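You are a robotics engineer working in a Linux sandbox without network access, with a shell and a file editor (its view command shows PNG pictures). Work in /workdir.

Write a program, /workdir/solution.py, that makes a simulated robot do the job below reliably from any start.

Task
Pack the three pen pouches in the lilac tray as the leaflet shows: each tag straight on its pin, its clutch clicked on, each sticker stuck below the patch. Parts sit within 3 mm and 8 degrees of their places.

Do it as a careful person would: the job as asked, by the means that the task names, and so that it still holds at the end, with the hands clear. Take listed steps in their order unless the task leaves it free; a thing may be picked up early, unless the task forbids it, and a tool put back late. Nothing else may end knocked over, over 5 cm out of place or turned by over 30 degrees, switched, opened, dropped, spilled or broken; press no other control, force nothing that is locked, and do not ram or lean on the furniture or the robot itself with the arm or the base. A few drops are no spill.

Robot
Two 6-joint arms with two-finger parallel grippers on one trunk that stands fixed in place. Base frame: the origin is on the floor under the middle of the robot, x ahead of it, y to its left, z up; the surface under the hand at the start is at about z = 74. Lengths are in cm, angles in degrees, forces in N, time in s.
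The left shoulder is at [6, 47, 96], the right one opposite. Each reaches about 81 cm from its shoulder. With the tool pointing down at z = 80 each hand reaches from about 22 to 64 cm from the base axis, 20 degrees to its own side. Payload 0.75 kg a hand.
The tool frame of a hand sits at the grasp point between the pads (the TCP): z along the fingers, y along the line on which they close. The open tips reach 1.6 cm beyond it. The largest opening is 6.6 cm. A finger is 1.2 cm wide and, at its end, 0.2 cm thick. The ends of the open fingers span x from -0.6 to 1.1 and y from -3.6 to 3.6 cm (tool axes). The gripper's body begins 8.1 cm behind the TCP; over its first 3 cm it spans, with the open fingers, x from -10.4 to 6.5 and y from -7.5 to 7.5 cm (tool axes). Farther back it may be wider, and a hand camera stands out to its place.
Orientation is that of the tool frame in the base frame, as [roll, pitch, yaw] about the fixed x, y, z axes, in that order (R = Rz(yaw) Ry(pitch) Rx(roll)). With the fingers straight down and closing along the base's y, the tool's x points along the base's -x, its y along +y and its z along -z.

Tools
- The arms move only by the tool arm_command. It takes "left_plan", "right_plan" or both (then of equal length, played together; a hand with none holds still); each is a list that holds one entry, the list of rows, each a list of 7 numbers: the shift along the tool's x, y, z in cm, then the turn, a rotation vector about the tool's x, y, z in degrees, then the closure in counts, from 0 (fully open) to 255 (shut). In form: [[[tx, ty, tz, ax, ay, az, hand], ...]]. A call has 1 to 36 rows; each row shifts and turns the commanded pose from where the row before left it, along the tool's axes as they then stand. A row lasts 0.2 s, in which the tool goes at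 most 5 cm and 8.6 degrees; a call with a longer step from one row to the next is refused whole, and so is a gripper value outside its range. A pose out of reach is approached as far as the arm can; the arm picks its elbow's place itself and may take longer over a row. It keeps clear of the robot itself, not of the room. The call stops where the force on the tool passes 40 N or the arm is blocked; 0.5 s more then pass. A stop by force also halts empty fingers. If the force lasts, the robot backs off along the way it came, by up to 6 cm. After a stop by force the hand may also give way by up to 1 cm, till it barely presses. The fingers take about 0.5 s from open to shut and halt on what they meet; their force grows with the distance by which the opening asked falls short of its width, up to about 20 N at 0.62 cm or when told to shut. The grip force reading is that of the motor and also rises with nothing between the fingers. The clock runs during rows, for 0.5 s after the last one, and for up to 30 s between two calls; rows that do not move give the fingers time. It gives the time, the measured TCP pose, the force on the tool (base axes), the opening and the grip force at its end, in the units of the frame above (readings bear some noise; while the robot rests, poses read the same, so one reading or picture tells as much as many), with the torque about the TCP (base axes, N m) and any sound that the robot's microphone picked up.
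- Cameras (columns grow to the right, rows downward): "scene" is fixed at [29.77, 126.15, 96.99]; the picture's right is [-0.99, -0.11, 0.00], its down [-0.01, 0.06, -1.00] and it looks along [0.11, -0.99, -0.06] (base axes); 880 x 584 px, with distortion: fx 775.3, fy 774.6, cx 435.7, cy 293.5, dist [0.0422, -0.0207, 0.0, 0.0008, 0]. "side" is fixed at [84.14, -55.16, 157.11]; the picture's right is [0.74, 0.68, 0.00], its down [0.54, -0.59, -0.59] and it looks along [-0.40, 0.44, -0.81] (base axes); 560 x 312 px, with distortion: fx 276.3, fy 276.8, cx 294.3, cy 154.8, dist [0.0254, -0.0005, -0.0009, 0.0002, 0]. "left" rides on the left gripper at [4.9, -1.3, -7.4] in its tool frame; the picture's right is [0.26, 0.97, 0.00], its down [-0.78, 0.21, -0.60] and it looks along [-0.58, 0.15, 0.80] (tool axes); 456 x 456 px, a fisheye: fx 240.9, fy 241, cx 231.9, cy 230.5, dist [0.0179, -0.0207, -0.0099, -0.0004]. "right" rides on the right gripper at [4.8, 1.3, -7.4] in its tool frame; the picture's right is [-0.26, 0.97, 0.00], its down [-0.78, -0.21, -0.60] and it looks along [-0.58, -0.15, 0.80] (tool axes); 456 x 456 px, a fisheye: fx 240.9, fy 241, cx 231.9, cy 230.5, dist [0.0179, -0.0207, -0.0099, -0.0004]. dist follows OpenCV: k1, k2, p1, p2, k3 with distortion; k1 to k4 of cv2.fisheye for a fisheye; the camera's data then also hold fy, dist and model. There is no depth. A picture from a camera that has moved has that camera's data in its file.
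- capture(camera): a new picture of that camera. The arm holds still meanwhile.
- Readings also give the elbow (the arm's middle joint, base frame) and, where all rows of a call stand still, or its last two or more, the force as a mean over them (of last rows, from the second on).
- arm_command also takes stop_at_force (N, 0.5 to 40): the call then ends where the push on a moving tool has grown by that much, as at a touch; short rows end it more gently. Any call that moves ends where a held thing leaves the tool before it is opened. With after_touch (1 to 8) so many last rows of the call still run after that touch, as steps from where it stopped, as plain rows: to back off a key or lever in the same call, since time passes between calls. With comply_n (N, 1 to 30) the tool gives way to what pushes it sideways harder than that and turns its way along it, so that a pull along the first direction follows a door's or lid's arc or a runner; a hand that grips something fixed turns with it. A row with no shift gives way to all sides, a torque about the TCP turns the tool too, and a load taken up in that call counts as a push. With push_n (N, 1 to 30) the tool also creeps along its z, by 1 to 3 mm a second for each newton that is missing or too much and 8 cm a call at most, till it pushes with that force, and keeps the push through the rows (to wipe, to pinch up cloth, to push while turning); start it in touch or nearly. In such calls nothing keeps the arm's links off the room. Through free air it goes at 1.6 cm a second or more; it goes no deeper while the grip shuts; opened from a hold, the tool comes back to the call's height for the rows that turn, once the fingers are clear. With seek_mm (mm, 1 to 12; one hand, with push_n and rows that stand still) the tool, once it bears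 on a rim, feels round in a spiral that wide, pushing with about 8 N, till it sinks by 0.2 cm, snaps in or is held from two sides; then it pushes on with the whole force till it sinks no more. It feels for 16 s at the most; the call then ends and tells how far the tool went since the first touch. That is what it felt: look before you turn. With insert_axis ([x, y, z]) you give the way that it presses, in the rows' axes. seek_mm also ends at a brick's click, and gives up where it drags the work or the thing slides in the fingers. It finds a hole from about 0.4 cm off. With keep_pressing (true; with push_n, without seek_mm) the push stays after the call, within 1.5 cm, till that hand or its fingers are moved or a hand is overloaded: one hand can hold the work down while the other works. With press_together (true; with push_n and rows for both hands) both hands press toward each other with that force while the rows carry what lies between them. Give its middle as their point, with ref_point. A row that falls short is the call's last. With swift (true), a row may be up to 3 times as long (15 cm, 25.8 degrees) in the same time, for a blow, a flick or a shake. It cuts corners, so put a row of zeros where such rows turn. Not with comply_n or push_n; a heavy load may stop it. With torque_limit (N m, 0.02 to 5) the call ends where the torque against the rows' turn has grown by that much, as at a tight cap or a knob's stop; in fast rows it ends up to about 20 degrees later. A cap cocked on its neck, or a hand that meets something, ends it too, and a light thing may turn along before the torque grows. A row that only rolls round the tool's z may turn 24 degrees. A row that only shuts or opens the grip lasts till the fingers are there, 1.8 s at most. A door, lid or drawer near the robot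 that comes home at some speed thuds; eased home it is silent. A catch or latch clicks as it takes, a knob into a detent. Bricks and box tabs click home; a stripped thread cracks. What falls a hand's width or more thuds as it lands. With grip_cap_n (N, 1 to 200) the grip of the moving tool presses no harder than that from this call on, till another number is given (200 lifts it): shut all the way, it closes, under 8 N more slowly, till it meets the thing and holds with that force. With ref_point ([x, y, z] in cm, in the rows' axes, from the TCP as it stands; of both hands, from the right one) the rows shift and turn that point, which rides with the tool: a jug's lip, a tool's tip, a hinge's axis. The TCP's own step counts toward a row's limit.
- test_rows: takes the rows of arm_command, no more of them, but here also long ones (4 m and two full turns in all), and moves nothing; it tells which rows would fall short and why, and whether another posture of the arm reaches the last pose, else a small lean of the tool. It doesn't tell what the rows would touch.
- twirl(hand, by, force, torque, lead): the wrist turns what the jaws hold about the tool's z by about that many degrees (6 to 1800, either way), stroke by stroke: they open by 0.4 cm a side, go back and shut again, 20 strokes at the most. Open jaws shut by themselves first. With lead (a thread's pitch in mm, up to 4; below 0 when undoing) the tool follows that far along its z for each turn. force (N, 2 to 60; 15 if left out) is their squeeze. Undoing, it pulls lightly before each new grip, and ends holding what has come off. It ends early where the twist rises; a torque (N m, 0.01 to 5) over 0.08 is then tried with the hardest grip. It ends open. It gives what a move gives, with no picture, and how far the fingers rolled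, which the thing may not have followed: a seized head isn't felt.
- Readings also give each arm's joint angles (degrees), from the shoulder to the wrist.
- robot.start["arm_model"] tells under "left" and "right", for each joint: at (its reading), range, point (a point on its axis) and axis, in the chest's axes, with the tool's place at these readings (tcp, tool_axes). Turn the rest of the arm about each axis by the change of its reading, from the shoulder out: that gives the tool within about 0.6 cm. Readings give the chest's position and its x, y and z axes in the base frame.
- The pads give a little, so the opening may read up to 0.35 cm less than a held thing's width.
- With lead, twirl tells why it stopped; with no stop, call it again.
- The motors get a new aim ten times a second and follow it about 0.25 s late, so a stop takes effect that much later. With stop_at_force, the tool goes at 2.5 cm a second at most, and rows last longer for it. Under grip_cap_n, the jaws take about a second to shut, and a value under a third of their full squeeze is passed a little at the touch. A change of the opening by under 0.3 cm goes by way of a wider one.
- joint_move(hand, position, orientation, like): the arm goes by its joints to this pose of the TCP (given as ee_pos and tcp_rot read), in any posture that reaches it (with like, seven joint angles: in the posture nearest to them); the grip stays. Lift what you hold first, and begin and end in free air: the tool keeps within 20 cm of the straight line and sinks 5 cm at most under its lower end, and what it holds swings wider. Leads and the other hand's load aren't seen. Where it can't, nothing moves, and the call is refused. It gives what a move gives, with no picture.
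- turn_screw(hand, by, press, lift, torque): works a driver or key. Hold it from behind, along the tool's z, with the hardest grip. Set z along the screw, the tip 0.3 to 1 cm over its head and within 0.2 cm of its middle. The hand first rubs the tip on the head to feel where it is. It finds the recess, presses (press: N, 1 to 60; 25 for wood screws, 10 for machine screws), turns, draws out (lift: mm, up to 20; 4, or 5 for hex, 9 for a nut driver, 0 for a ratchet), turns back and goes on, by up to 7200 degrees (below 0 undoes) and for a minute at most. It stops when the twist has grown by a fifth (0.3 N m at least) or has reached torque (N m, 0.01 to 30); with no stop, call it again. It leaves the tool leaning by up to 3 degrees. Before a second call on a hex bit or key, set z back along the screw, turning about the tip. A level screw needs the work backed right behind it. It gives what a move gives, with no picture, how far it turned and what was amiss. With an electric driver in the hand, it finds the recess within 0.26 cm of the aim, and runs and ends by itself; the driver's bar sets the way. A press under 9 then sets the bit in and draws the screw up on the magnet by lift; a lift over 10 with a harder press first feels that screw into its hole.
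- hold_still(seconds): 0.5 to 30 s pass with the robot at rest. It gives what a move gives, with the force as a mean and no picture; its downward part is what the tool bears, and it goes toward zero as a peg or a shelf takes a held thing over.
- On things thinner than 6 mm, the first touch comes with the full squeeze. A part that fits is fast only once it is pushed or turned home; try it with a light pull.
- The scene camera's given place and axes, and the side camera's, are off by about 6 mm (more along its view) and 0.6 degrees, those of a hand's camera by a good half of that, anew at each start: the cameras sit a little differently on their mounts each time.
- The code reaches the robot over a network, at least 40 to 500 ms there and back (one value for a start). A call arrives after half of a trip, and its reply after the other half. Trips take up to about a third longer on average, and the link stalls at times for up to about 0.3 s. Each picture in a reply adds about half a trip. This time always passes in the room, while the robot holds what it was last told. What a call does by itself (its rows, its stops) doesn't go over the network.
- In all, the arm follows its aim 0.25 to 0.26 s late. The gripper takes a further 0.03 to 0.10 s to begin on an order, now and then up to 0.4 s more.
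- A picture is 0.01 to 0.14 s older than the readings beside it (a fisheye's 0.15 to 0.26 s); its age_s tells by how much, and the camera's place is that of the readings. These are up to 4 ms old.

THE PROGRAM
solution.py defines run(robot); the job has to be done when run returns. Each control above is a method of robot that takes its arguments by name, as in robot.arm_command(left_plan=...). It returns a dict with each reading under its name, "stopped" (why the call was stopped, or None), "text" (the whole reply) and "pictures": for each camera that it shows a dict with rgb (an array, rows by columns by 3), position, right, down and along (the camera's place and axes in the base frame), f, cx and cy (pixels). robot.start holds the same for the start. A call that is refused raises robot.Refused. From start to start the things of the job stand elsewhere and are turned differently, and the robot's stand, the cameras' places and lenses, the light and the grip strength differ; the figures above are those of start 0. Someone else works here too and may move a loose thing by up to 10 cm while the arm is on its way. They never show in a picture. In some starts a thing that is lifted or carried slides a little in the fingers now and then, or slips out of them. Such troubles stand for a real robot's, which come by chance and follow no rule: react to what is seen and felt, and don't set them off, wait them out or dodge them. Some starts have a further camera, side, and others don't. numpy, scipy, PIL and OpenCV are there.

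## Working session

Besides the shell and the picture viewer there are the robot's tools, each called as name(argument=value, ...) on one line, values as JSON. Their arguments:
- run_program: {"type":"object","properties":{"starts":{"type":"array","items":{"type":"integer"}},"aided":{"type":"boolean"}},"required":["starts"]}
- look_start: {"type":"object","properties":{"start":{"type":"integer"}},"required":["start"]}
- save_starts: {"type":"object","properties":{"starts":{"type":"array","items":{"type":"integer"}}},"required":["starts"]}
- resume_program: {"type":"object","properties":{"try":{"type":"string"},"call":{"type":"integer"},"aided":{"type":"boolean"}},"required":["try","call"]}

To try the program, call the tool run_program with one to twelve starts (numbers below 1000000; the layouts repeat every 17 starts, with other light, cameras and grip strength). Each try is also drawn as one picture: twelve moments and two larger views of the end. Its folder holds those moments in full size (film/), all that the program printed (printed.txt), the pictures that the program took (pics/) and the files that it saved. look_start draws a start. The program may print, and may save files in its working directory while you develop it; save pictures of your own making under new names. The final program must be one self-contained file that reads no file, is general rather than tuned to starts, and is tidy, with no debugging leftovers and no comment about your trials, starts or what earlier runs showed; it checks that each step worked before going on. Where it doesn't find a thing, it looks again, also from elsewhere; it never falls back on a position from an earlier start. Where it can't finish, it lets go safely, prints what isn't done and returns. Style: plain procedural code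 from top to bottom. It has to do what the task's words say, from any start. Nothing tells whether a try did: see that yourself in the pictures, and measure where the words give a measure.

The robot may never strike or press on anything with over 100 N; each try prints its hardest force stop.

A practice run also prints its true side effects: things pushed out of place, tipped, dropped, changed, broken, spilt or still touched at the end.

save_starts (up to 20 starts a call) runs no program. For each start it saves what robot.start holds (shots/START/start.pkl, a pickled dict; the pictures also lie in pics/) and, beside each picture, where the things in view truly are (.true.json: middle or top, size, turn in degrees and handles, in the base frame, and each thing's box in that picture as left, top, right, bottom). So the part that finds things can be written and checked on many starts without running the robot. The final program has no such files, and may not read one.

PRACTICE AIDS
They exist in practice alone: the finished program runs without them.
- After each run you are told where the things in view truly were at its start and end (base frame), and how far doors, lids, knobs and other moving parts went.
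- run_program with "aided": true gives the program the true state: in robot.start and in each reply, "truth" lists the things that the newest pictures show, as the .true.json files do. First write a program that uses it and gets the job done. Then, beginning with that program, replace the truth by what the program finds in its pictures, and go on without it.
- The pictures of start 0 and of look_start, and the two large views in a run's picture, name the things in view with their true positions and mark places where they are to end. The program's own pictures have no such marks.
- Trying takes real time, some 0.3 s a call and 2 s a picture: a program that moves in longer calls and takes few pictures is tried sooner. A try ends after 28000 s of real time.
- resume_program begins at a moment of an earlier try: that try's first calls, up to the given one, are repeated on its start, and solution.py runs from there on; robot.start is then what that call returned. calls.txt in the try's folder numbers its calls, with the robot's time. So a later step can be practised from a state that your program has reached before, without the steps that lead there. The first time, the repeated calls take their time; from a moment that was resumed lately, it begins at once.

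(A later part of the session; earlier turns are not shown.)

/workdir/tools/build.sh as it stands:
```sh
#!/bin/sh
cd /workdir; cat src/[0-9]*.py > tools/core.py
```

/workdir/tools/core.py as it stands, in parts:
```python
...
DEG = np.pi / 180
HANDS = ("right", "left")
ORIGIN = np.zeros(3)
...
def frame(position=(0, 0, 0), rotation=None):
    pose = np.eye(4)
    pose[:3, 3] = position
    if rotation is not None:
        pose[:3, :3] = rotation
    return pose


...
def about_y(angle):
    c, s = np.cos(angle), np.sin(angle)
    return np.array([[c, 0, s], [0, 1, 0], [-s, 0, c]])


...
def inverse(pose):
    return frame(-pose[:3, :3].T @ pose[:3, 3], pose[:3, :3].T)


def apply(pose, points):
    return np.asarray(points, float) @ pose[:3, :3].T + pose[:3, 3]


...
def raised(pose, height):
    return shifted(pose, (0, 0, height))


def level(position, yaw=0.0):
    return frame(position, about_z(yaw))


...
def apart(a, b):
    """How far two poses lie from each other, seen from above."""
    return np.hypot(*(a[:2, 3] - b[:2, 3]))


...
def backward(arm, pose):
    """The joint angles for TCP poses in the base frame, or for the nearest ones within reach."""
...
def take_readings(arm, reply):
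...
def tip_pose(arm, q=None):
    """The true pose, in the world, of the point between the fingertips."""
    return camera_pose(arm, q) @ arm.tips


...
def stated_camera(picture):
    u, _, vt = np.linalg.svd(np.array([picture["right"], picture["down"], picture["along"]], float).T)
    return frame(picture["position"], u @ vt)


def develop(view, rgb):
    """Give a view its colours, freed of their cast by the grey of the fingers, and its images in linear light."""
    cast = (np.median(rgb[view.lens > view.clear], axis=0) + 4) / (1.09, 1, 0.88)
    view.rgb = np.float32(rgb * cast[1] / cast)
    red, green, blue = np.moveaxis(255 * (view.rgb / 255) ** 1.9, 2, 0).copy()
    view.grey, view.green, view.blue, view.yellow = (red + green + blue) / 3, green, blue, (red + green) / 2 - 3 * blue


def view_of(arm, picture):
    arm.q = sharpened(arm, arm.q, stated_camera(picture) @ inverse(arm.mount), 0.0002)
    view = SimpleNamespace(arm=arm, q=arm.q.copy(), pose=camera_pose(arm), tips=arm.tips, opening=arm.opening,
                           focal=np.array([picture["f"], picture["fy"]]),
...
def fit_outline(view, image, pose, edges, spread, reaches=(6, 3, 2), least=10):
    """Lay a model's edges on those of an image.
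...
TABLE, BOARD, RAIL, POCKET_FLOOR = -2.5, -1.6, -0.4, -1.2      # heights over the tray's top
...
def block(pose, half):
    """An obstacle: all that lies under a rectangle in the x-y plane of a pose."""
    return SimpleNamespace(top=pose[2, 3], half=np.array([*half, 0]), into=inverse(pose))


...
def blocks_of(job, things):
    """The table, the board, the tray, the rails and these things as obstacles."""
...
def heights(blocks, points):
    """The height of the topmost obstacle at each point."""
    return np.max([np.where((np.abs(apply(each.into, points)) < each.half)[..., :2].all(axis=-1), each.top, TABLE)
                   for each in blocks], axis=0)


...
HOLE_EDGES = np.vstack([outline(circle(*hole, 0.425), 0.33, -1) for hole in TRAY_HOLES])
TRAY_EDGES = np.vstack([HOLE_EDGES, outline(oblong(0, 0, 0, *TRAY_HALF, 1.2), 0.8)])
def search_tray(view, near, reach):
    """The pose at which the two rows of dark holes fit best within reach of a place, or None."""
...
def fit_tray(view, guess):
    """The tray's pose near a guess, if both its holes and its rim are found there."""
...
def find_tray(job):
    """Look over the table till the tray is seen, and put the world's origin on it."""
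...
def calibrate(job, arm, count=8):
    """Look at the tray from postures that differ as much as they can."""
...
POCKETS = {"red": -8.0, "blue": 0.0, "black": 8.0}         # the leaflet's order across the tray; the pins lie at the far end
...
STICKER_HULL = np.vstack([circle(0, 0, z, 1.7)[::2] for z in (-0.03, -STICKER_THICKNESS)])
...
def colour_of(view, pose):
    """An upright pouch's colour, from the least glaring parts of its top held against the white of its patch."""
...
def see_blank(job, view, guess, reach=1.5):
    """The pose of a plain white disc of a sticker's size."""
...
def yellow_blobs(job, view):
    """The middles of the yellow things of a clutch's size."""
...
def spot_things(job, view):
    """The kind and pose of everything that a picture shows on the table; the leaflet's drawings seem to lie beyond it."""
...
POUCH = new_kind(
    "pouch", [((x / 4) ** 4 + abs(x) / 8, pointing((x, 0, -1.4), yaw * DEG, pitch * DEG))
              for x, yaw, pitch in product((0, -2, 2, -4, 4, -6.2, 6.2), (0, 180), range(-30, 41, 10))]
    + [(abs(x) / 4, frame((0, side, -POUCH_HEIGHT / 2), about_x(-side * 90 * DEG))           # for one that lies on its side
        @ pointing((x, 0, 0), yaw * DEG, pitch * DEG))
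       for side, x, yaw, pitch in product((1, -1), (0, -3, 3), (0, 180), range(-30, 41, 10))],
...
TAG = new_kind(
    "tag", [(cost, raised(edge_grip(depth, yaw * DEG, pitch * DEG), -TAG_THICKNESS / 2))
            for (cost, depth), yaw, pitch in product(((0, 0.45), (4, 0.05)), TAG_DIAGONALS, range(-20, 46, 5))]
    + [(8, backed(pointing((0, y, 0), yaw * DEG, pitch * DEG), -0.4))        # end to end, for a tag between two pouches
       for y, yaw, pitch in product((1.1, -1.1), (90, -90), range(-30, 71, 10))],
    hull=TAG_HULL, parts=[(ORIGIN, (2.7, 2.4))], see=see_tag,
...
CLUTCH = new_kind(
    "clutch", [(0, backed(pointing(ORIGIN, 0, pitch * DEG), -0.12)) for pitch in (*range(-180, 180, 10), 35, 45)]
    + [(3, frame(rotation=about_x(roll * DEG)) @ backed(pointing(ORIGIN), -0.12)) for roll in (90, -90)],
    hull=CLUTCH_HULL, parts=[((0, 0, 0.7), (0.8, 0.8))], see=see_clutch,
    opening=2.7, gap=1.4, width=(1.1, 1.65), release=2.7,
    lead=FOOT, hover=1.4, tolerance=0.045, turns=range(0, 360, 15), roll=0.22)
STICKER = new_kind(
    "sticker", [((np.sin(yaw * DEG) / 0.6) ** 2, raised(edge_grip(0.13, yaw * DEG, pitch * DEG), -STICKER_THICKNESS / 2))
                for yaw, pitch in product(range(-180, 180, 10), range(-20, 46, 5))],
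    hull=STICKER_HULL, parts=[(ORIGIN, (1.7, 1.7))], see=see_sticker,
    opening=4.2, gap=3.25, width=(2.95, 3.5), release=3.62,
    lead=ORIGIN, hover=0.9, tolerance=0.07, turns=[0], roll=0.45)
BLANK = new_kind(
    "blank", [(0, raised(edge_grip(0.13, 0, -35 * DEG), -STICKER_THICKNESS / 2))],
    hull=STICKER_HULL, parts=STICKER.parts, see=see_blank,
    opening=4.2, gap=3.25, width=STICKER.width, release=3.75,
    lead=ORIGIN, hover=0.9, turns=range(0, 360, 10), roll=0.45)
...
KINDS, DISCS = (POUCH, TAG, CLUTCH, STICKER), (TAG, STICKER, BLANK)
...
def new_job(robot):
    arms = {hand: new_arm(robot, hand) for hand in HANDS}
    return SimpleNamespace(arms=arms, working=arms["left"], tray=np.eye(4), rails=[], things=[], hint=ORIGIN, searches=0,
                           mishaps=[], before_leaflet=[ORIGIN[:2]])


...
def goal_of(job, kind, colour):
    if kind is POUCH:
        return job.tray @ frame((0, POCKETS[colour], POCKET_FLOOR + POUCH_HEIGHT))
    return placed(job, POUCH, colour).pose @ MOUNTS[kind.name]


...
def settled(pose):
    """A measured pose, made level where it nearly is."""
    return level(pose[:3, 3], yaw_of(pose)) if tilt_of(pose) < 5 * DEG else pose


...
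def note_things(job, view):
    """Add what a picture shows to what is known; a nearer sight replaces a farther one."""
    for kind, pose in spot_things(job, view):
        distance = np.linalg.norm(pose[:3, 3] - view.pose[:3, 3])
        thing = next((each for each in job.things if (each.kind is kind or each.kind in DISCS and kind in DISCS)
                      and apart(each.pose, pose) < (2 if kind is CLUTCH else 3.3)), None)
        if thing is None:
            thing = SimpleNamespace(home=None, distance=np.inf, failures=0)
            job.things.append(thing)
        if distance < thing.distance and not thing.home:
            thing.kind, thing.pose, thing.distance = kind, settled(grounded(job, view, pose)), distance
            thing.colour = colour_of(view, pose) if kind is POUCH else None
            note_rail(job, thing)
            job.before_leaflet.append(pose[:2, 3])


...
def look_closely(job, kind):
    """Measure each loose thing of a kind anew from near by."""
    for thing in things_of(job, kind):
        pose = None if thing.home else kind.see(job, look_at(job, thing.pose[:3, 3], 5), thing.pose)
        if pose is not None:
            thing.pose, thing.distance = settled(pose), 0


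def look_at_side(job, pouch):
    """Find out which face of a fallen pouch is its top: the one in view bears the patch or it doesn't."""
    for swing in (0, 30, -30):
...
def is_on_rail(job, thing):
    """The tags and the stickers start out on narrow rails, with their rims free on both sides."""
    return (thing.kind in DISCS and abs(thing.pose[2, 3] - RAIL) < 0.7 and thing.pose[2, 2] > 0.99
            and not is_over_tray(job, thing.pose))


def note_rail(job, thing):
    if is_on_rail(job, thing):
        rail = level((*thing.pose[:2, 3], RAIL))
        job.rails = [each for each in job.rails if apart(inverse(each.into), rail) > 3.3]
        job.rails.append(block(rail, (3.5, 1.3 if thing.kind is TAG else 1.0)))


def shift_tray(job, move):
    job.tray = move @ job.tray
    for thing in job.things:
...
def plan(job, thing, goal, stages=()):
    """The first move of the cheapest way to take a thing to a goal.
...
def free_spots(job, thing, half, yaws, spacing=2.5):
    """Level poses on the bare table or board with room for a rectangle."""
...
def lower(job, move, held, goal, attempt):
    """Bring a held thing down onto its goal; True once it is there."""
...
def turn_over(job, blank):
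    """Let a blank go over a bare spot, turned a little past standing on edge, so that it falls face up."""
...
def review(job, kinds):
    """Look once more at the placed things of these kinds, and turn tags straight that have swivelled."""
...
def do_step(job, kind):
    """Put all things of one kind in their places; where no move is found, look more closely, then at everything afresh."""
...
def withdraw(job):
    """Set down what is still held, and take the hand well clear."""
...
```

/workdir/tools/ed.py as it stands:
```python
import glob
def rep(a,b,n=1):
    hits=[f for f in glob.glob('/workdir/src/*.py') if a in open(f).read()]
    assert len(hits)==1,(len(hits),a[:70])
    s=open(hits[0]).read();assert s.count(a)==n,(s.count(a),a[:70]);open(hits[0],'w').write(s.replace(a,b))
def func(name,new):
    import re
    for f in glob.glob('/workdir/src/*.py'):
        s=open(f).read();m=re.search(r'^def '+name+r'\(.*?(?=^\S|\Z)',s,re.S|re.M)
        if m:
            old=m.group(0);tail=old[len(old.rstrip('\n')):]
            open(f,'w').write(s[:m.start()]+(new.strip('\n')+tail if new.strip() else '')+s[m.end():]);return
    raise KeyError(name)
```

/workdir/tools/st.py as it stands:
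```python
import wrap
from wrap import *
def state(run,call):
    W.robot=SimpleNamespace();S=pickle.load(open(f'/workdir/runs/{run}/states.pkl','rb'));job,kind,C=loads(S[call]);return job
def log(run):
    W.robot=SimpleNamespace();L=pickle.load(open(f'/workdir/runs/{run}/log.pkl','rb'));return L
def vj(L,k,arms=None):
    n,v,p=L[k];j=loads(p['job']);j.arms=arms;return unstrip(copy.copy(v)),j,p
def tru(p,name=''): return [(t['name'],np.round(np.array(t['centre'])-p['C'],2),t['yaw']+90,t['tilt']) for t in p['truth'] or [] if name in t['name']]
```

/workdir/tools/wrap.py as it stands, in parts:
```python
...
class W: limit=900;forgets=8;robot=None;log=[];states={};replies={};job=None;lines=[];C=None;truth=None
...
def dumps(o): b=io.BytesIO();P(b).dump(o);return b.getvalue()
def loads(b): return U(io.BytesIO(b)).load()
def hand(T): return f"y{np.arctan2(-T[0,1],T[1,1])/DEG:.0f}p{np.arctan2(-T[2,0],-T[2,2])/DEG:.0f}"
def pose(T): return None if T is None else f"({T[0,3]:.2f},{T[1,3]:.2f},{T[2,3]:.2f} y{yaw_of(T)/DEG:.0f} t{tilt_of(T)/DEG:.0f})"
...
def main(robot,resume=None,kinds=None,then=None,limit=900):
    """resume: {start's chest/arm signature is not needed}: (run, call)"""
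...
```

View /workdir/v/a.png

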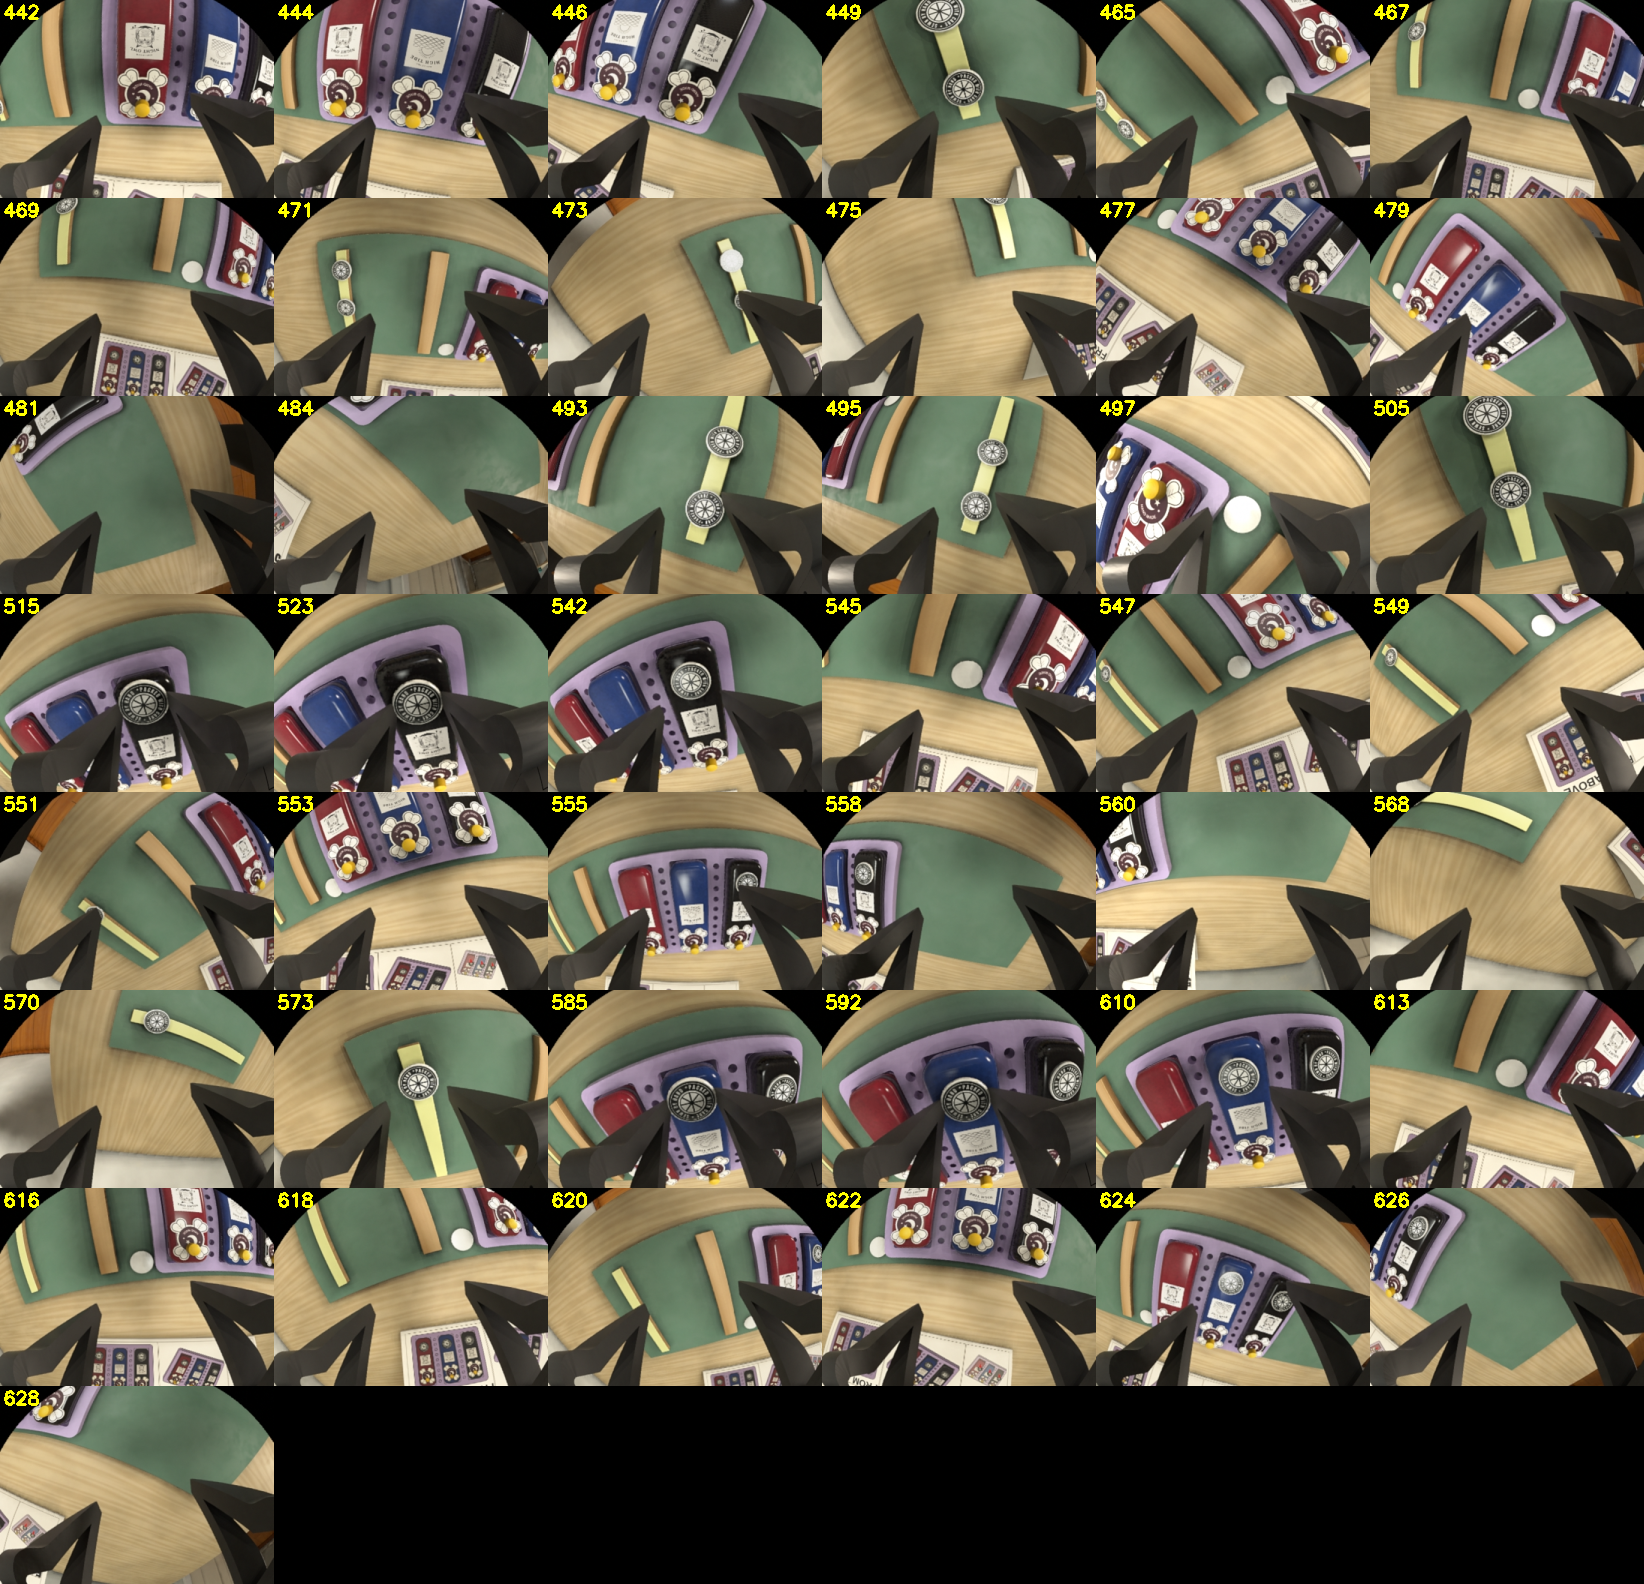

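```bash
cd /workdir/tools; cat > fake.py <<'E'
"""Rebuild a job's calibration from the pictures of an unaided try."""
from dev import *
import glob,json,os
def load(f):
    d=json.load(open(f[:-4]+'.json'));d['rgb']=cv2.imread(f)[...,::-1].copy();return d
def view_from(arm,f,opening=6.6):
    p=load(f);arm.q=backward(arm,stated_camera(p)@inverse(arm.mount));arm.opening=opening;return view_of(arm,p)
def rebuild(run,start):
    S=pickle.load(open(f'/workdir/shots/{start}/start.pkl','rb'));robot=SimpleNamespace(start=S);job=new_job(robot)
    fs={h:[f for f in sorted(glob.glob(f'/workdir/runs/{run}/pics/*_{h}.png'))][1:] for h in HANDS}
    old=core.travel,core.look
    core.travel=lambda *a:True;core.look=lambda arm:view_from(arm,fs[arm.hand].pop(0))
    ok=core.find_tray(job) and all(core.calibrate(job,a) for a in job.arms.values())
    core.travel,core.look=old
    return job,ok
E
cat > t1.py <<'E'
from fake import *
import time
run='070_start50007';job,ok=rebuild(run,50007);print(ok,[len(a.sightings) for a in job.arms.values()])
def T(kind,pose,home=None,colour=None): t=SimpleNamespace(kind=kind,pose=pose,home=home,colour=colour,failures=0,distance=0);job.things.append(t);return t
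for c in POCKETS:
    T(POUCH,goal_of(job,POUCH,c),c,c)
    for k in (TAG,CLUTCH): T(k,goal_of(job,k,c),c)
for x in (-7.4,-0.8,5.8):
    note_rail(job,SimpleNamespace(kind=TAG,pose=level((x,-19,RAIL+.1))));note_rail(job,SimpleNamespace(kind=STICKER,pose=level((x,-33.6,RAIL+.3))))
job.before_leaflet+=[np.array(p) for p in ((12.2,-28.9),(8.9,46.9),(6.9,28.3))]
job.searches=3
import wrap
wrap.W.robot=job.arms['right'].robot
pickle.dump({0:wrap.dumps((job,STICKER,np.array([43.3,-27.5,76.5])))},open(f'/workdir/runs/{run}/states0.pkl','wb'))
a=job.arms['right']
for n in (465,467,469,471,473,477,497,545,547,549,613,616):
    v=view_from(a,f'/workdir/runs/{run}/pics/{n}_right.png',4.2 if n==497 else 6.6)
    import wrap
    print(n,wrap.pose(v.pose@v.tips),wrap.hand(v.pose@v.tips),[wrap.pose(p) for k,p in spot_things(job,v) if k is BLANK], wrap.pose(see_blank(job,v,level((8.3,-14.2,-1.3)))))
for y in (-14.0,-14.2,-14.4):
    b=T(BLANK,level((8.3,y,-1.3)));t0=time.time()
    spots = free_spots(job, b, (4.2, 4.2), range(0, 360, 45), 5)
    moves = [m for m in (plan(job, b, s @ frame((1.5, 0, 4.6), about_y(-104 * DEG))) for s in spots) if m]
    print(y,len(spots),len(moves),time.time()-t0,[(round(m.cost,1),m.arm.hand,wrap.hand(m.start@m.grip)) for m in sorted(moves,key=lambda m:m.cost)[:2]]);job.things.pop()
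E
python t1.py
```

```text
True [8, 8]
465 (4.97,-17.74,5.17 y158 t180) y-22p-0 [] None
467 (4.78,-17.85,11.56 y-153 t180) y27p-0 ['(8.37,-14.14,-1.39 y-0 t4)'] (8.36,-14.14,-1.35 y-0 t4)
469 (9.78,-21.82,10.96 y-158 t179) y22p-1 ['(8.27,-14.11,-1.35 y-0 t4)', '(8.22,-14.29,-0.87 y-0 t8)'] (8.27,-14.12,-1.32 y-0 t4)
471 (-7.62,-22.27,11.95 y-160 t179) y20p1 ['(8.78,-13.96,-1.65 y-0 t4)'] (8.69,-14.00,-1.55 y-0 t4)
473 (-8.24,-39.91,11.26 y169 t179) y-11p-0 ['(-7.30,-33.47,-0.56 y0 t4)', '(-7.42,-33.59,0.05 y-0 t9)'] None
477 (10.31,-0.12,11.68 y-132 t179) y48p-0 ['(8.33,-14.34,-1.46 y0 t4)'] (8.33,-14.32,-1.41 y0 t4)
497 (8.77,-13.76,2.08 y51 t152) y-130p-28 ['(8.26,-14.21,-1.25 y-0 t3)'] (8.26,-14.21,-1.25 y-0 t4)
545 (7.45,-15.14,5.46 y-148 t169) y32p11 ['(8.34,-14.15,-1.29 y-0 t4)'] (8.33,-14.15,-1.27 y-0 t4)
547 (8.18,-14.45,11.17 y162 t180) y-18p-0 [] None
549 (10.02,-21.94,11.40 y152 t180) y-28p0 ['(8.27,-14.14,-1.38 y-0 t3)', '(8.24,-14.21,-0.95 y-0 t9)'] (8.27,-14.14,-1.36 y-0 t4)
613 (7.27,-14.90,5.28 y-143 t169) y37p11 ['(8.38,-14.11,-1.31 y-0 t4)'] (8.38,-14.11,-1.30 y-0 t4)
616 (8.20,-14.27,11.13 y-173 t180) y7p-0 [] None
-14.0 156 54 4.415025949478149 [(np.float64(6.6), 'right', 'y-90p-35'), (np.float64(6.6), 'right', 'y-90p-35')]
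-14.2 156 54 4.307827949523926 [(np.float64(6.6), 'right', 'y-90p-35'), (np.float64(6.6), 'right', 'y-90p-35')]
-14.4 156 54 4.783897876739502 [(np.float64(6.6), 'right', 'y-90p-35'), (np.float64(6.6), 'right', 'y-90p-35')]
```

```bash
cd /workdir/tools; cat > t2.py <<'E'
from fake import *
S=pickle.load(open('/workdir/shots/50005/start.pkl','rb'));job=new_job(SimpleNamespace(start=S))
rows={}
for d in sorted(glob.glob('/workdir/runs/*_start*')):
    s=d.split('start')[-1]
    for h in HANDS:
        f=f'{d}/pics/000_{h}.png'
        if (s,h) in rows or not os.path.exists(f) or not s.isdigit(): continue
        a=job.arms[h];p=load(f);v=a.view
        m=np.median(p['rgb'][v.lens>v.clear],axis=0);c=(m+4)/(1.09,1,.88)
        rows[s,h]=np.r_[c[0]/c[1],c[2]/c[1],m[1],(p['rgb'][v.clear>0]>=250).mean(axis=0)]
A=np.array(list(rows.values()));K=list(rows)
print(len(A));print(np.percentile(A,[0,1,5,25,50,75,95,99,100],axis=0))
for j in range(6):
    print(j,[(K[i],round(A[i,j],2)) for i in np.argsort(-A[:,j])[:4]],[(K[i],round(A[i,j],2)) for i in np.argsort(A[:,j])[:3]] if j<3 else '')
E
python t2.py
```

```text
282
[[ 0.62  0.75 24.    0.    0.    0.  ]
 [ 0.89  0.93 28.    0.    0.    0.  ]
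 [ 0.92  0.97 29.    0.    0.    0.  ]
 [ 0.96  1.01 34.    0.    0.    0.  ]
 [ 0.98  1.05 39.    0.03  0.02  0.02]
 [ 1.    1.08 44.    0.14  0.05  0.07]
 [ 1.05  1.14 53.    0.32  0.16  0.16]
 [ 1.09  1.17 66.38  0.46  0.28  0.22]
 [ 1.57  1.45 76.    0.61  0.48  0.23]]
0 [(('19', 'left'), np.float64(1.57)), (('46', 'right'), np.float64(1.12)), (('1007', 'left'), np.float64(1.1)), (('20033', 'left'), np.float64(1.09))] [(('50005', 'right'), np.float64(0.62)), (('210', 'left'), np.float64(0.86)), (('220', 'left'), np.float64(0.88))]
1 [(('50005', 'right'), np.float64(1.45)), (('20034', 'right'), np.float64(1.18)), (('210', 'left'), np.float64(1.18)), (('210', 'right'), np.float64(1.16))] [(('19', 'left'), np.float64(0.75)), (('309', 'left'), np.float64(0.9)), (('213', 'left'), np.float64(0.92))]
2 [(('1003', 'left'), np.float64(76.0)), (('306', 'left'), np.float64(71.0)), (('30008', 'left'), np.float64(68.0)), (('50015', 'left'), np.float64(66.0))] [(('44', 'right'), np.float64(24.0)), (('1015', 'right'), np.float64(27.0)), (('212', 'right'), np.float64(28.0))]
3 [(('1003', 'left'), np.float64(0.61)), (('19', 'left'), np.float64(0.5)), (('1019', 'right'), np.float64(0.48)), (('1004', 'right'), np.float64(0.45))] 
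4 [(('1003', 'left'), np.float64(0.48)), (('1004', 'right'), np.float64(0.31)), (('1008', 'right'), np.float64(0.29)), (('1019', 'right'), np.float64(0.27))] 
5 [(('50005', 'right'), np.float64(0.23)), (('20033', 'right'), np.float64(0.22)), (('31003', 'right'), np.float64(0.22)), (('1008', 'right'), np.float64(0.22))] 
```

```bash
cd /workdir; nproc; cat > /tmp/e1.py <<'E'
import sys;sys.path.insert(0,'/workdir/tools')
from ed import *
func('develop','''def develop(view, rgb):
    """Give a view its colours, freed of their cast by the grey of the fingers, and its images in linear light.

    A colour that is burnt out in a pixel is taken to be as bright as the brightest one there.
    """
    cast = (np.median(rgb[view.lens > view.clear], axis=0) + 4) / (1.09, 1, 0.88)
    balanced = np.float32(rgb * cast[1] / cast)
    view.rgb = balanced + np.clip((rgb - 240) / 8, 0, 1) * (balanced.max(axis=2, keepdims=True) - balanced)
    red, green, blue = np.moveaxis(255 * (balanced / 255) ** 1.9, 2, 0).copy()
    view.grey, view.green, view.blue, view.yellow = (red + green + blue) / 3, green, blue, (red + green) / 2 - 3 * blue
''')
rep('''    """Add what a picture shows to what is known; a nearer sight replaces a farther one."""
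    for kind, pose in spot_things(job, view):
        distance = np.linalg.norm(pose[:3, 3] - view.pose[:3, 3])
''','''    """Add what a picture shows to what is known.

    A nearer sight replaces a farther one, and any sight that of a blank, which may be a sticker under glare.
    """
    for kind, pose in spot_things(job, view):
        distance = np.linalg.norm(pose[:3, 3] - view.pose[:3, 3]) + 100 * (kind is BLANK)
''')
rep('if distance < thing.distance and not thing.home:','if distance < thing.distance - 1 and not thing.home:')
rep('''            thing.pose, thing.distance = settled(pose), 0


def look_at_side''','''            thing.pose, thing.distance = settled(pose), 0
            note_rail(job, thing)


def look_at_side''')
rep('return (thing.kind in DISCS and abs(thing.pose[2, 3] - RAIL) < 0.7','return (thing.kind in (TAG, STICKER) and abs(thing.pose[2, 3] - RAIL) < 0.7')
func('note_rail','''def note_rail(job, thing):
    """There is a rail under a thing that lies at that height, and none under one that is closely seen to lie lower."""
    if is_on_rail(job, thing):
        rail = level((*thing.pose[:2, 3], RAIL))
        job.rails = [each for each in job.rails if apart(inverse(each.into), rail) > 3.3]
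        job.rails.append(block(rail, (3.5, 1.3 if thing.kind is TAG else 1.0)))
    elif thing.kind in DISCS and thing.distance == 0 and thing.pose[2, 3] < RAIL - 0.7:
        job.rails = [each for each in job.rails if heights([each], thing.pose[:3, 3]) < RAIL]
''')
E
python /tmp/e1.py; sh tools/build.sh; cd tools; cat > t3.py <<'E'
import os;os.environ['OMP_NUM_THREADS']='1';os.environ['OPENBLAS_NUM_THREADS']='1'
from st import *
from multiprocessing import Pool
from collections import Counter
import glob
cv2.setNumThreads(1)
G={'none':(1,1,1),'blue':(.62,1,1.45),'warm':(1.57,1,.75)}
def cast(v,g,gain):
    w=copy.copy(v);base=v.rgb*gain
    raw=np.clip(base*np.array(g)*(1.09,1,.88)/(1.09,1,.88),0,255);develop(w,np.float32(raw));return w
def one(run):
    L=log(run);out=Counter();bad=[]
    for k,(n,_,p) in enumerate(L):
        if n not in('find_tray','calibrate','find_again','search') or n=='calibrate' and k%3: continue
        v,j,p=vj(L,k);j.searches=1
        for name,g in G.items():
            w=cast(v,g,1.0 if name=='none' else 1.15)
            if n in('calibrate',):
                s=search_tray(w,ORIGIN,6);ok=s is not None and fit_tray(w,s) is not None;out[n,name,ok]+=1
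            elif n=='find_again':
                loose=[t for t in j.things if not t.home];tip=(v.pose@v.tips)[:3,3]
                if not loose: continue
                t=min(loose,key=lambda t:np.linalg.norm(t.pose[:3,3]-tip));r=t.kind.see(j,w,t.pose)
                if name=='none': r0=r;c0=r is not None and t.kind is POUCH and colour_of(w,r)
                if r0 is None: continue
                ok=r is not None and apart(r,r0)<.12 and r[:3,2]@r0[:3,2]>.98 and (t.kind is not POUCH or colour_of(w,r)==c0)
                out[t.kind.name,name,bool(ok)]+=1
                if not ok: bad.append((run,k,name,t.kind.name,pose(r),pose(r0)))
            elif n=='search':
                tr=[t for t in p['truth'] if 'clutch' in t['name']]
                for b in yellow_blobs(j,w):
                    if b[0]<28 and abs(b[1])<55 and b[0]>-22: out['blob',name,any(np.linalg.norm((t['centre']-p['C']-b)[:2])<2.5 for t in tr)]+=1
    return out,bad
if __name__=='__main__':
    runs=[os.path.basename(d) for d in sorted(glob.glob('/workdir/runs/069_*'))]
    R=Pool(os.cpu_count()).map(one,runs);C=sum((r[0] for r in R),Counter())
    for k in sorted(C,key=str): print(k,C[k])
    for r in R:
        for b in r[1]: print(b)
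E
time timeout 400 python t3.py; python - <<'E'
from fake import *
S=pickle.load(open('/workdir/shots/50005/start.pkl','rb'));job=new_job(SimpleNamespace(start=S));a=job.arms['right']
for f in sorted(glob.glob('/workdir/runs/070_start50005/pics/0*_right.png'))[1:]:
    v=view_from(a,f);g=search_tray(v,ORIGIN,18);fit=None if g is None else fit_tray(v,g);print(f[-13:],fit and fit.pose[:3,3])
E
```

```text
2
('blob', 'blue', False) 1
('blob', 'blue', True) 102
('blob', 'none', False) 1
('blob', 'none', True) 102
('blob', 'warm', False) 1
('blob', 'warm', True) 103
('calibrate', 'blue', False) 9
('calibrate', 'blue', True) 51
('calibrate', 'none', True) 60
('calibrate', 'warm', True) 60
('clutch', 'blue', True) 46
('clutch', 'none', True) 46
('clutch', 'warm', True) 46
('pouch', 'blue', False) 4
('pouch', 'blue', True) 51
('pouch', 'none', True) 55
('pouch', 'warm', False) 4
('pouch', 'warm', True) 51
('sticker', 'blue', True) 44
('sticker', 'none', True) 44
('sticker', 'warm', True) 44
('tag', 'blue', True) 39
('tag', 'none', True) 39
('tag', 'warm', True) 39
('069_start40102', 39, 'blue', 'pouch', None, '(-0.63,17.99,1.52 y-1 t1)')
('069_start40102', 39, 'warm', 'pouch', None, '(-0.63,17.99,1.52 y-1 t1)')
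('069_start40104', 31, 'blue', 'pouch', '(-0.83,18.06,1.61 y-1 t2)', '(-1.68,18.06,1.66 y179 t2)')
('069_start40104', 31, 'warm', 'pouch', '(-0.83,18.06,1.61 y-1 t2)', '(-1.68,18.06,1.66 y179 t2)')
('069_start40104', 33, 'blue', 'pouch', '(-1.65,18.05,1.62 y179 t1)', '(-0.70,18.02,1.55 y-1 t1)')
('069_start40104', 33, 'warm', 'pouch', '(-1.65,18.05,1.62 y179 t1)', '(-0.70,18.02,1.55 y-1 t1)')
('069_start40105', 26, 'blue', 'pouch', '(-2.32,42.58,0.73 y7 t2)', '(-2.19,42.60,0.63 y6 t1)')
('069_start40105', 26, 'warm', 'pouch', '(-2.32,42.58,0.73 y7 t2)', '(-2.19,42.60,0.63 y6 t1)')
004_right.png [1.15 9.16 0.12]
006_right.png [1.07 9.33 0.05]
009_right.png [1.22 9.12 0.11]
011_right.png [1.11 9.33 0.11]
014_right.png [1.21 9.07 0.03]
real	0m50.195s
user	1m31.442s
sys	0m1.785s
```

```bash
cd /workdir/tools; sed -n 1,32p ../runs/069_start40104/trace.txt | cut -c1-170; cat > t4.py <<'E'
from t3 import *
ims=[]
for run in [os.path.basename(d) for d in sorted(glob.glob('/workdir/runs/069_*'))]:
    L=log(run)
    for k,(n,_,p) in enumerate(L):
        if n=='calibrate' and k%3==0:
            v,j,p=vj(L,k);w=cast(v,G['blue'],1.15);s=search_tray(w,ORIGIN,6)
            if s is None or fit_tray(w,s) is None:
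                f=fit_outline(w,w.grey,np.eye(4),TRAY_EDGES,[1,1,1,.08,.08,.08],(4,2,2));rim=slice(len(HOLE_EDGES),None)
                print(run,k,pose(s),pose(search_tray(v,ORIGIN,6)),f.share,f.good[rim].sum(),f.visible[rim].sum());ims.append(w.rgb)
L=log('069_start40104')
ims=ims[:2]+[vj(L,k)[0].rgb for k in (31,33)]
cv2.imwrite('/workdir/v/a.png',np.clip(np.hstack(ims),0,255).astype(np.uint8)[...,::-1])
E
python t4.py
```

```text
19 cal right 8 [-0.4 -0.1  0.2  2.5 -1.1 -1.7 -0.  -0.1 -0.2] True
36 cal left 8 [-0.2  0.1 -0.1  0.4  1.1  0.3 -0.  -0.  -0.2] True
55 search black(3,28) red(0,41) blue(-1,18) c(-15,-4) c(21,-20) t(6,-19) s(6,-34) c(-17,-23) t(-1,-19) t(-7,-19) s(-0,-34) s(-7,-34)
55 MOVE pouch left 12 (0.13,40.79,1.39 y157 t12) y-24p-27 > (0.00,8.00,2.00 y0 t0) y180p-30
58  seen v26 True (0.08,40.74,1.20 y157 t12) T(0.1,40.5,0.3 y157 t9)
62  home True [-0.12  0.11 -0.19] 3c drag 3.1
64  reached True [-0.22  0.12  0.07] F 0.4
66  picked (-0.11,0.00,-0.02 y-0 t0) 5.12
69  held v27 (-0.01,0.05,0.03 y-0 t0) (-2.43,10.05,4.59 y-0 t1) T(-2.4,9.9,3.6 y-1 t3)
69  tray (-0.00,0.08,-0.07 y0 t0)
73  home True [0.05 0.1  0.06] 3c drag 2.5
80  lowered True [ 0.07 -0.05  0.06] [-9.42 17.19  5.97]
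82 MOVE pouch right 1 (-0.00,8.08,1.93 y0 t0) y0p10 > red y0p10
85  seen v28 True (-0.08,8.00,2.11 y-0 t0) T(0.0,8.0,0.9 y0 t0)
88  home True [-0.05 -0.03 -0.  ] 2c drag 3.4
90  reached True [-0.08 -0.12 -0.  ] F 0.0
92  picked (-0.01,0.00,0.02 y0 t0) 5.1
94  held v29 (0.05,-0.01,-0.04 y0 t0) (4.14,-12.00,6.63 y-0 t0) T(4.2,-12.0,5.4 y0 t1)
94  tray (-0.04,-0.15,0.04 y-0 t0)
97  home True [0.02 0.06 0.11] 2c drag 3.4
102  lowered True [ 0.05 -0.05  0.07] [0.5  0.89 3.62]
106  tray (-0.05,-0.15,0.02 y-0 t0)
106  CHECK v30 pouch red True (0.02,-0.01,0.07 y1 t0) T(0.0,-8.2,0.9 y0 t0)
106 MOVE pouch right 7 (-0.78,18.07,1.61 y-1 t0) y-1p40 > blue y-0p40
108  seen v31 False (-1.68,18.06,1.66 y179 t0) T(-0.8,18.0,0.5 y-1 t0)
108  picked None 6.61
108 MOVE pouch left 9 (-1.68,18.06,1.66 y179 t0) y179p0 > (-3.20,17.50,1.60 y0 t0) y-0p0
111  seen v32 False (-0.84,18.09,1.38 y-1 t0) T(-0.8,18.0,0.5 y-1 t0)
111  picked None 6.6
111 MOVE pouch right 7 (-0.84,18.09,1.38 y-1 t0) y-1p40 > blue y-0p40
114  seen v33 True (-0.70,18.03,1.55 y-1 t0) T(-0.8,18.0,0.5 y-1 t0)
116  home True [-0.   -0.02 -0.01] 1c drag 3.8
069_start40102 3 (-0.12,0.00,0.00 y0 t0) (-0.12,0.00,0.00 y0 t0) 0.8808510638297873 63 91
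069_start40103 15 (0.00,0.00,0.00 y0 t0) (0.00,0.00,0.00 y0 t0) 0.8734177215189873 63 93
069_start40104 3 (-0.12,0.12,0.00 y0 t0) (-0.12,0.12,0.00 y0 t0) 0.8530612244897959 66 101
069_start40105 6 (0.00,0.00,0.00 y0 t0) (0.00,0.00,0.00 y0 t0) 0.8611111111111112 73 108
069_start40106 9 (-0.72,0.11,-0.77 y2 t0) (-0.72,0.11,-0.77 y2 t0) 0.18565400843881857 29 93
069_start40107 6 (0.00,0.12,0.00 y0 t0) (0.00,0.12,0.00 y0 t0) 0.8869565217391304 60 86
069_start40107 9 (-1.08,-0.84,0.00 y0 t0) (-1.08,-0.84,0.00 y0 t0) 0.1652542372881356 1 92
069_start40111 9 (0.05,1.14,-0.79 y-2 t0) (0.05,1.14,-0.79 y-2 t0) 0.14285714285714285 5 94
069_start40111 15 (0.00,0.00,0.00 y0 t0) (0.00,0.12,0.00 y0 t0) 0.8628318584070797 51 82
```

View /workdir/v/a.png

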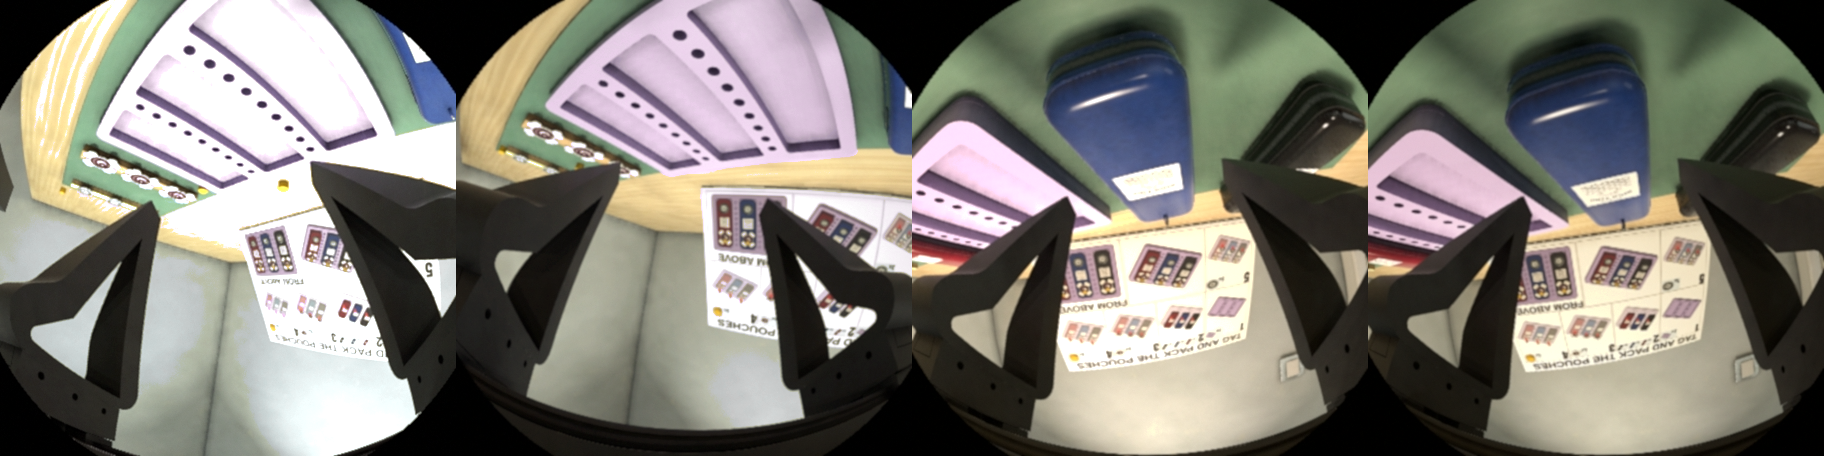

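```bash
cd /workdir/tools; cat > t5.py <<'E'
import os;os.environ['OMP_NUM_THREADS']='1';os.environ['OPENBLAS_NUM_THREADS']='1'
from st import *
from multiprocessing import Pool
def one(run):
    W.robot=SimpleNamespace();S=pickle.load(open(f'/workdir/runs/{run}/states.pkl','rb'))
    job=next(j for j,k,C in (loads(S[c]) for c in sorted(S)) if k is STICKER and len([t for t in j.things if t.home])>=9)
    job.things=[t for t in job.things if t.home];job.mishaps=[];rows=[]
    for x in (11.7,8,3,-2,-7,-11.7):
        row=''
        for y in (-37,-31,-27,-22.2,-16,-14.1,-8,0,8,14.1,18):
            p=level((x,y,0));g=heights(blocks_of(job,job.things),apply(p,STICKER_HULL*.8));
            if np.ptp(g)>.3 and not(abs(y)<9 and abs(x)<8 and x<0): row+='  . ';continue
            b=SimpleNamespace(kind=BLANK,pose=raised(p,g.max()+.3),home=None,colour=None,failures=0,distance=0);job.things.append(b)
            got=[];core.carry_out=lambda job,m:got.append(m);core.forget=lambda *a:None
            core.turn_over(job,b);job.things.pop()
            row+=f'{min(got[0].cost,99):3.0f}'+(' ' if got[0].direct else '*') if got else '  X '
        rows.append(row)
    return run+'\n'+'\n'.join(rows)
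if __name__=='__main__':
    core.free_spots_=core.free_spots
    for r in Pool(2).map(one,sys.argv[1:]): print(r)
E
sed -i 's/^def one(run):/_fs=core.free_spots\ncore.free_spots=lambda *a:_fs(*a)[::3]\ndef one(run):/' t5.py; time timeout 300 python t5.py 069_start40105 069_start40104
```

```text
069_start40105
  .   .   .   .   .   .   .   .   .   .   . 
  8   8   8   9  10  10   .   .   .   7   7 
  8   8   8   9   9   8   8   7   7   6   6 
  8   8   8   9   9   8   7   6   6   6   6 
  8   8   8   9   9   8   7   6   6   6   6 
  .   .   .   .   .   .   .   .   .   .   . 
069_start40104
  .   .   .   .   .   .   .   .   .   .   . 
  7   7   6   7   7   7   .   .   .   7   7 
  7   7   6   7   7   7   7   7   7   7   6 
  7   7   6   7   7   7   6   6   6   7   6 
  7   7   6   7   7   7   6   6   6   7   6 
  .   .   .   .   .   .   .   .   .   .   . 
real	1m0.704s
user	1m40.516s
sys	0m0.155s
```

```bash
cd /workdir; python - <<'E'
import glob,os
caps=[int(l.split()[0]) for l in open('runs/070_start50007/calls.txt') if 'capture' in l]
pics=[os.path.basename(f)[:3] for f in sorted(glob.glob('runs/070_start50007/pics/*.png')) if not os.path.basename(f).startswith('000')]
print(len(caps),len(pics),[(p,c) for p,c in zip(pics,caps) if p in('465','495','497','505','613')])
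E
cp runs/070_start50007/states0.pkl /tmp/s0.pkl
cat > solution.py <<'E'
import sys; sys.path.insert(0,'/workdir/tools')
import wrap
from wrap import *
def then(job):
    for a in job.arms.values():
        a.robot=W.robot;take_readings(a,W.robot.start);a.aim=a.q+a.slack.mean(axis=0);a.meant=tip_pose(a)[:3,:3];a.closure=0
    job.working=job.arms['right'];job.hint=np.array([8,-14,0])
    for c in ('black','blue'): job.things.append(SimpleNamespace(kind=STICKER,pose=goal_of(job,STICKER,c),home=c,colour=None,failures=0,distance=0))
    core.do_step(job,STICKER);core.review(job,[TAG,STICKER]);core.withdraw(job)
def run(robot): wrap.main(robot,resume=('070_start50007',0),then=then,limit=300)
E
cp /tmp/s0.pkl runs/070_start50007/states.pkl
```

```text
236 236 [('465', 414), ('495', 443), ('497', 445), ('505', 452), ('613', 557)]
```

resume_program(try="070_start50007", call=556, aided=true)

```text
start 50007: the program ran to its end; ended at 1534 s after 118 calls; force stops 0; side effects: none; picture: runs/072_start50007/film.png
truly, at the start (base frame, cm): black pen pouch middle [52.2, 19.4, 76.1], turned -95.0 degrees; small hang tag middle [35.9, -46.5, 76.2], turned -87.0 degrees; domed sticker middle [35.9, -61.1, 76.3], turned -90.0 degrees; blue pen pouch middle [30.7, -4.8, 77.0], turned -55.0 degrees; small hang tag middle [42.5, -46.5, 76.2], turned -94.0 degrees; domed sticker middle [42.5, -61.1, 76.3], turned -90.0 degrees; red pen pouch middle [50.2, 0.8, 77.0], turned 117.0 degrees; small hang tag middle [49.1, -46.5, 76.2], turned -88.0 degrees; domed sticker middle [49.1, -61.1, 76.3], turned -90.0 degrees; pin clutch middle [27.9, -26.3, 74.6], turned 157.0 degrees; pin clutch middle [55.5, -56.4, 74.6], turned 23.0 degrees; pin clutch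 middle [41.8, -69.6, 74.6], turned -98.0 degrees; lilac packing tray middle [43.3, -27.5, 75.7], turned -90.0 degrees; green work board middle [42.5, -27.5, 75.0], turned -90.0 degrees; tagging leaflet middle [77.3, -36.4, 87.3], turned -97.0 degrees
truly, at the end (base frame, cm): black pen pouch middle [43.4, -19.4, 77.4], turned -90.0 degrees; small hang tag middle [48.4, -35.3, 78.6], turned -88.0 degrees; domed sticker middle [38.4, -27.4, 78.6], turned -90.0 degrees; blue pen pouch middle [43.6, -27.4, 77.4], turned -90.0 degrees; small hang tag middle [48.3, -19.4, 78.6], turned -91.0 degrees; domed sticker middle [38.3, -19.4, 78.7], turned -90.0 degrees; red pen pouch middle [43.4, -35.3, 77.4], turned -90.0 degrees; small hang tag middle [48.5, -27.5, 78.6], turned -89.0 degrees; domed sticker middle [38.3, -35.3, 78.6], turned -90.0 degrees; pin clutch middle [49.6, -19.4, 79.3], turned 158.0 degrees; pin clutch middle [49.8, -27.4, 79.3], turned 69.0 degrees; pin clutch middle [49.7, -35.3, 79.3], turned -111.0 degrees; green work board middle [42.5, -27.5, 75.0], turned -90.0 degrees; lilac packing tray middle [43.4, -27.4, 75.7], turned -90.0 degrees
calls 118 views 27 real 182 cpu 26 home 12
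```

```bash
cd /workdir; sed -n 443,453p runs/070_start50007/calls.txt; cat runs/071*/trace.txt | cut -c1-170
```

```text
443 1008.9 s capture
444 1019.6 s arm_command
445 1019.7 s capture
446 1022.0 s arm_command
447 1024.8 s arm_command
448 1025.9 s arm_command
449 1027.7 s arm_command
450 1030.5 s arm_command
451 1037.2 s arm_command
452 1037.3 s capture
453 1039.3 s arm_commandcat: 'runs/071*/trace.txt': No such file or directory
```

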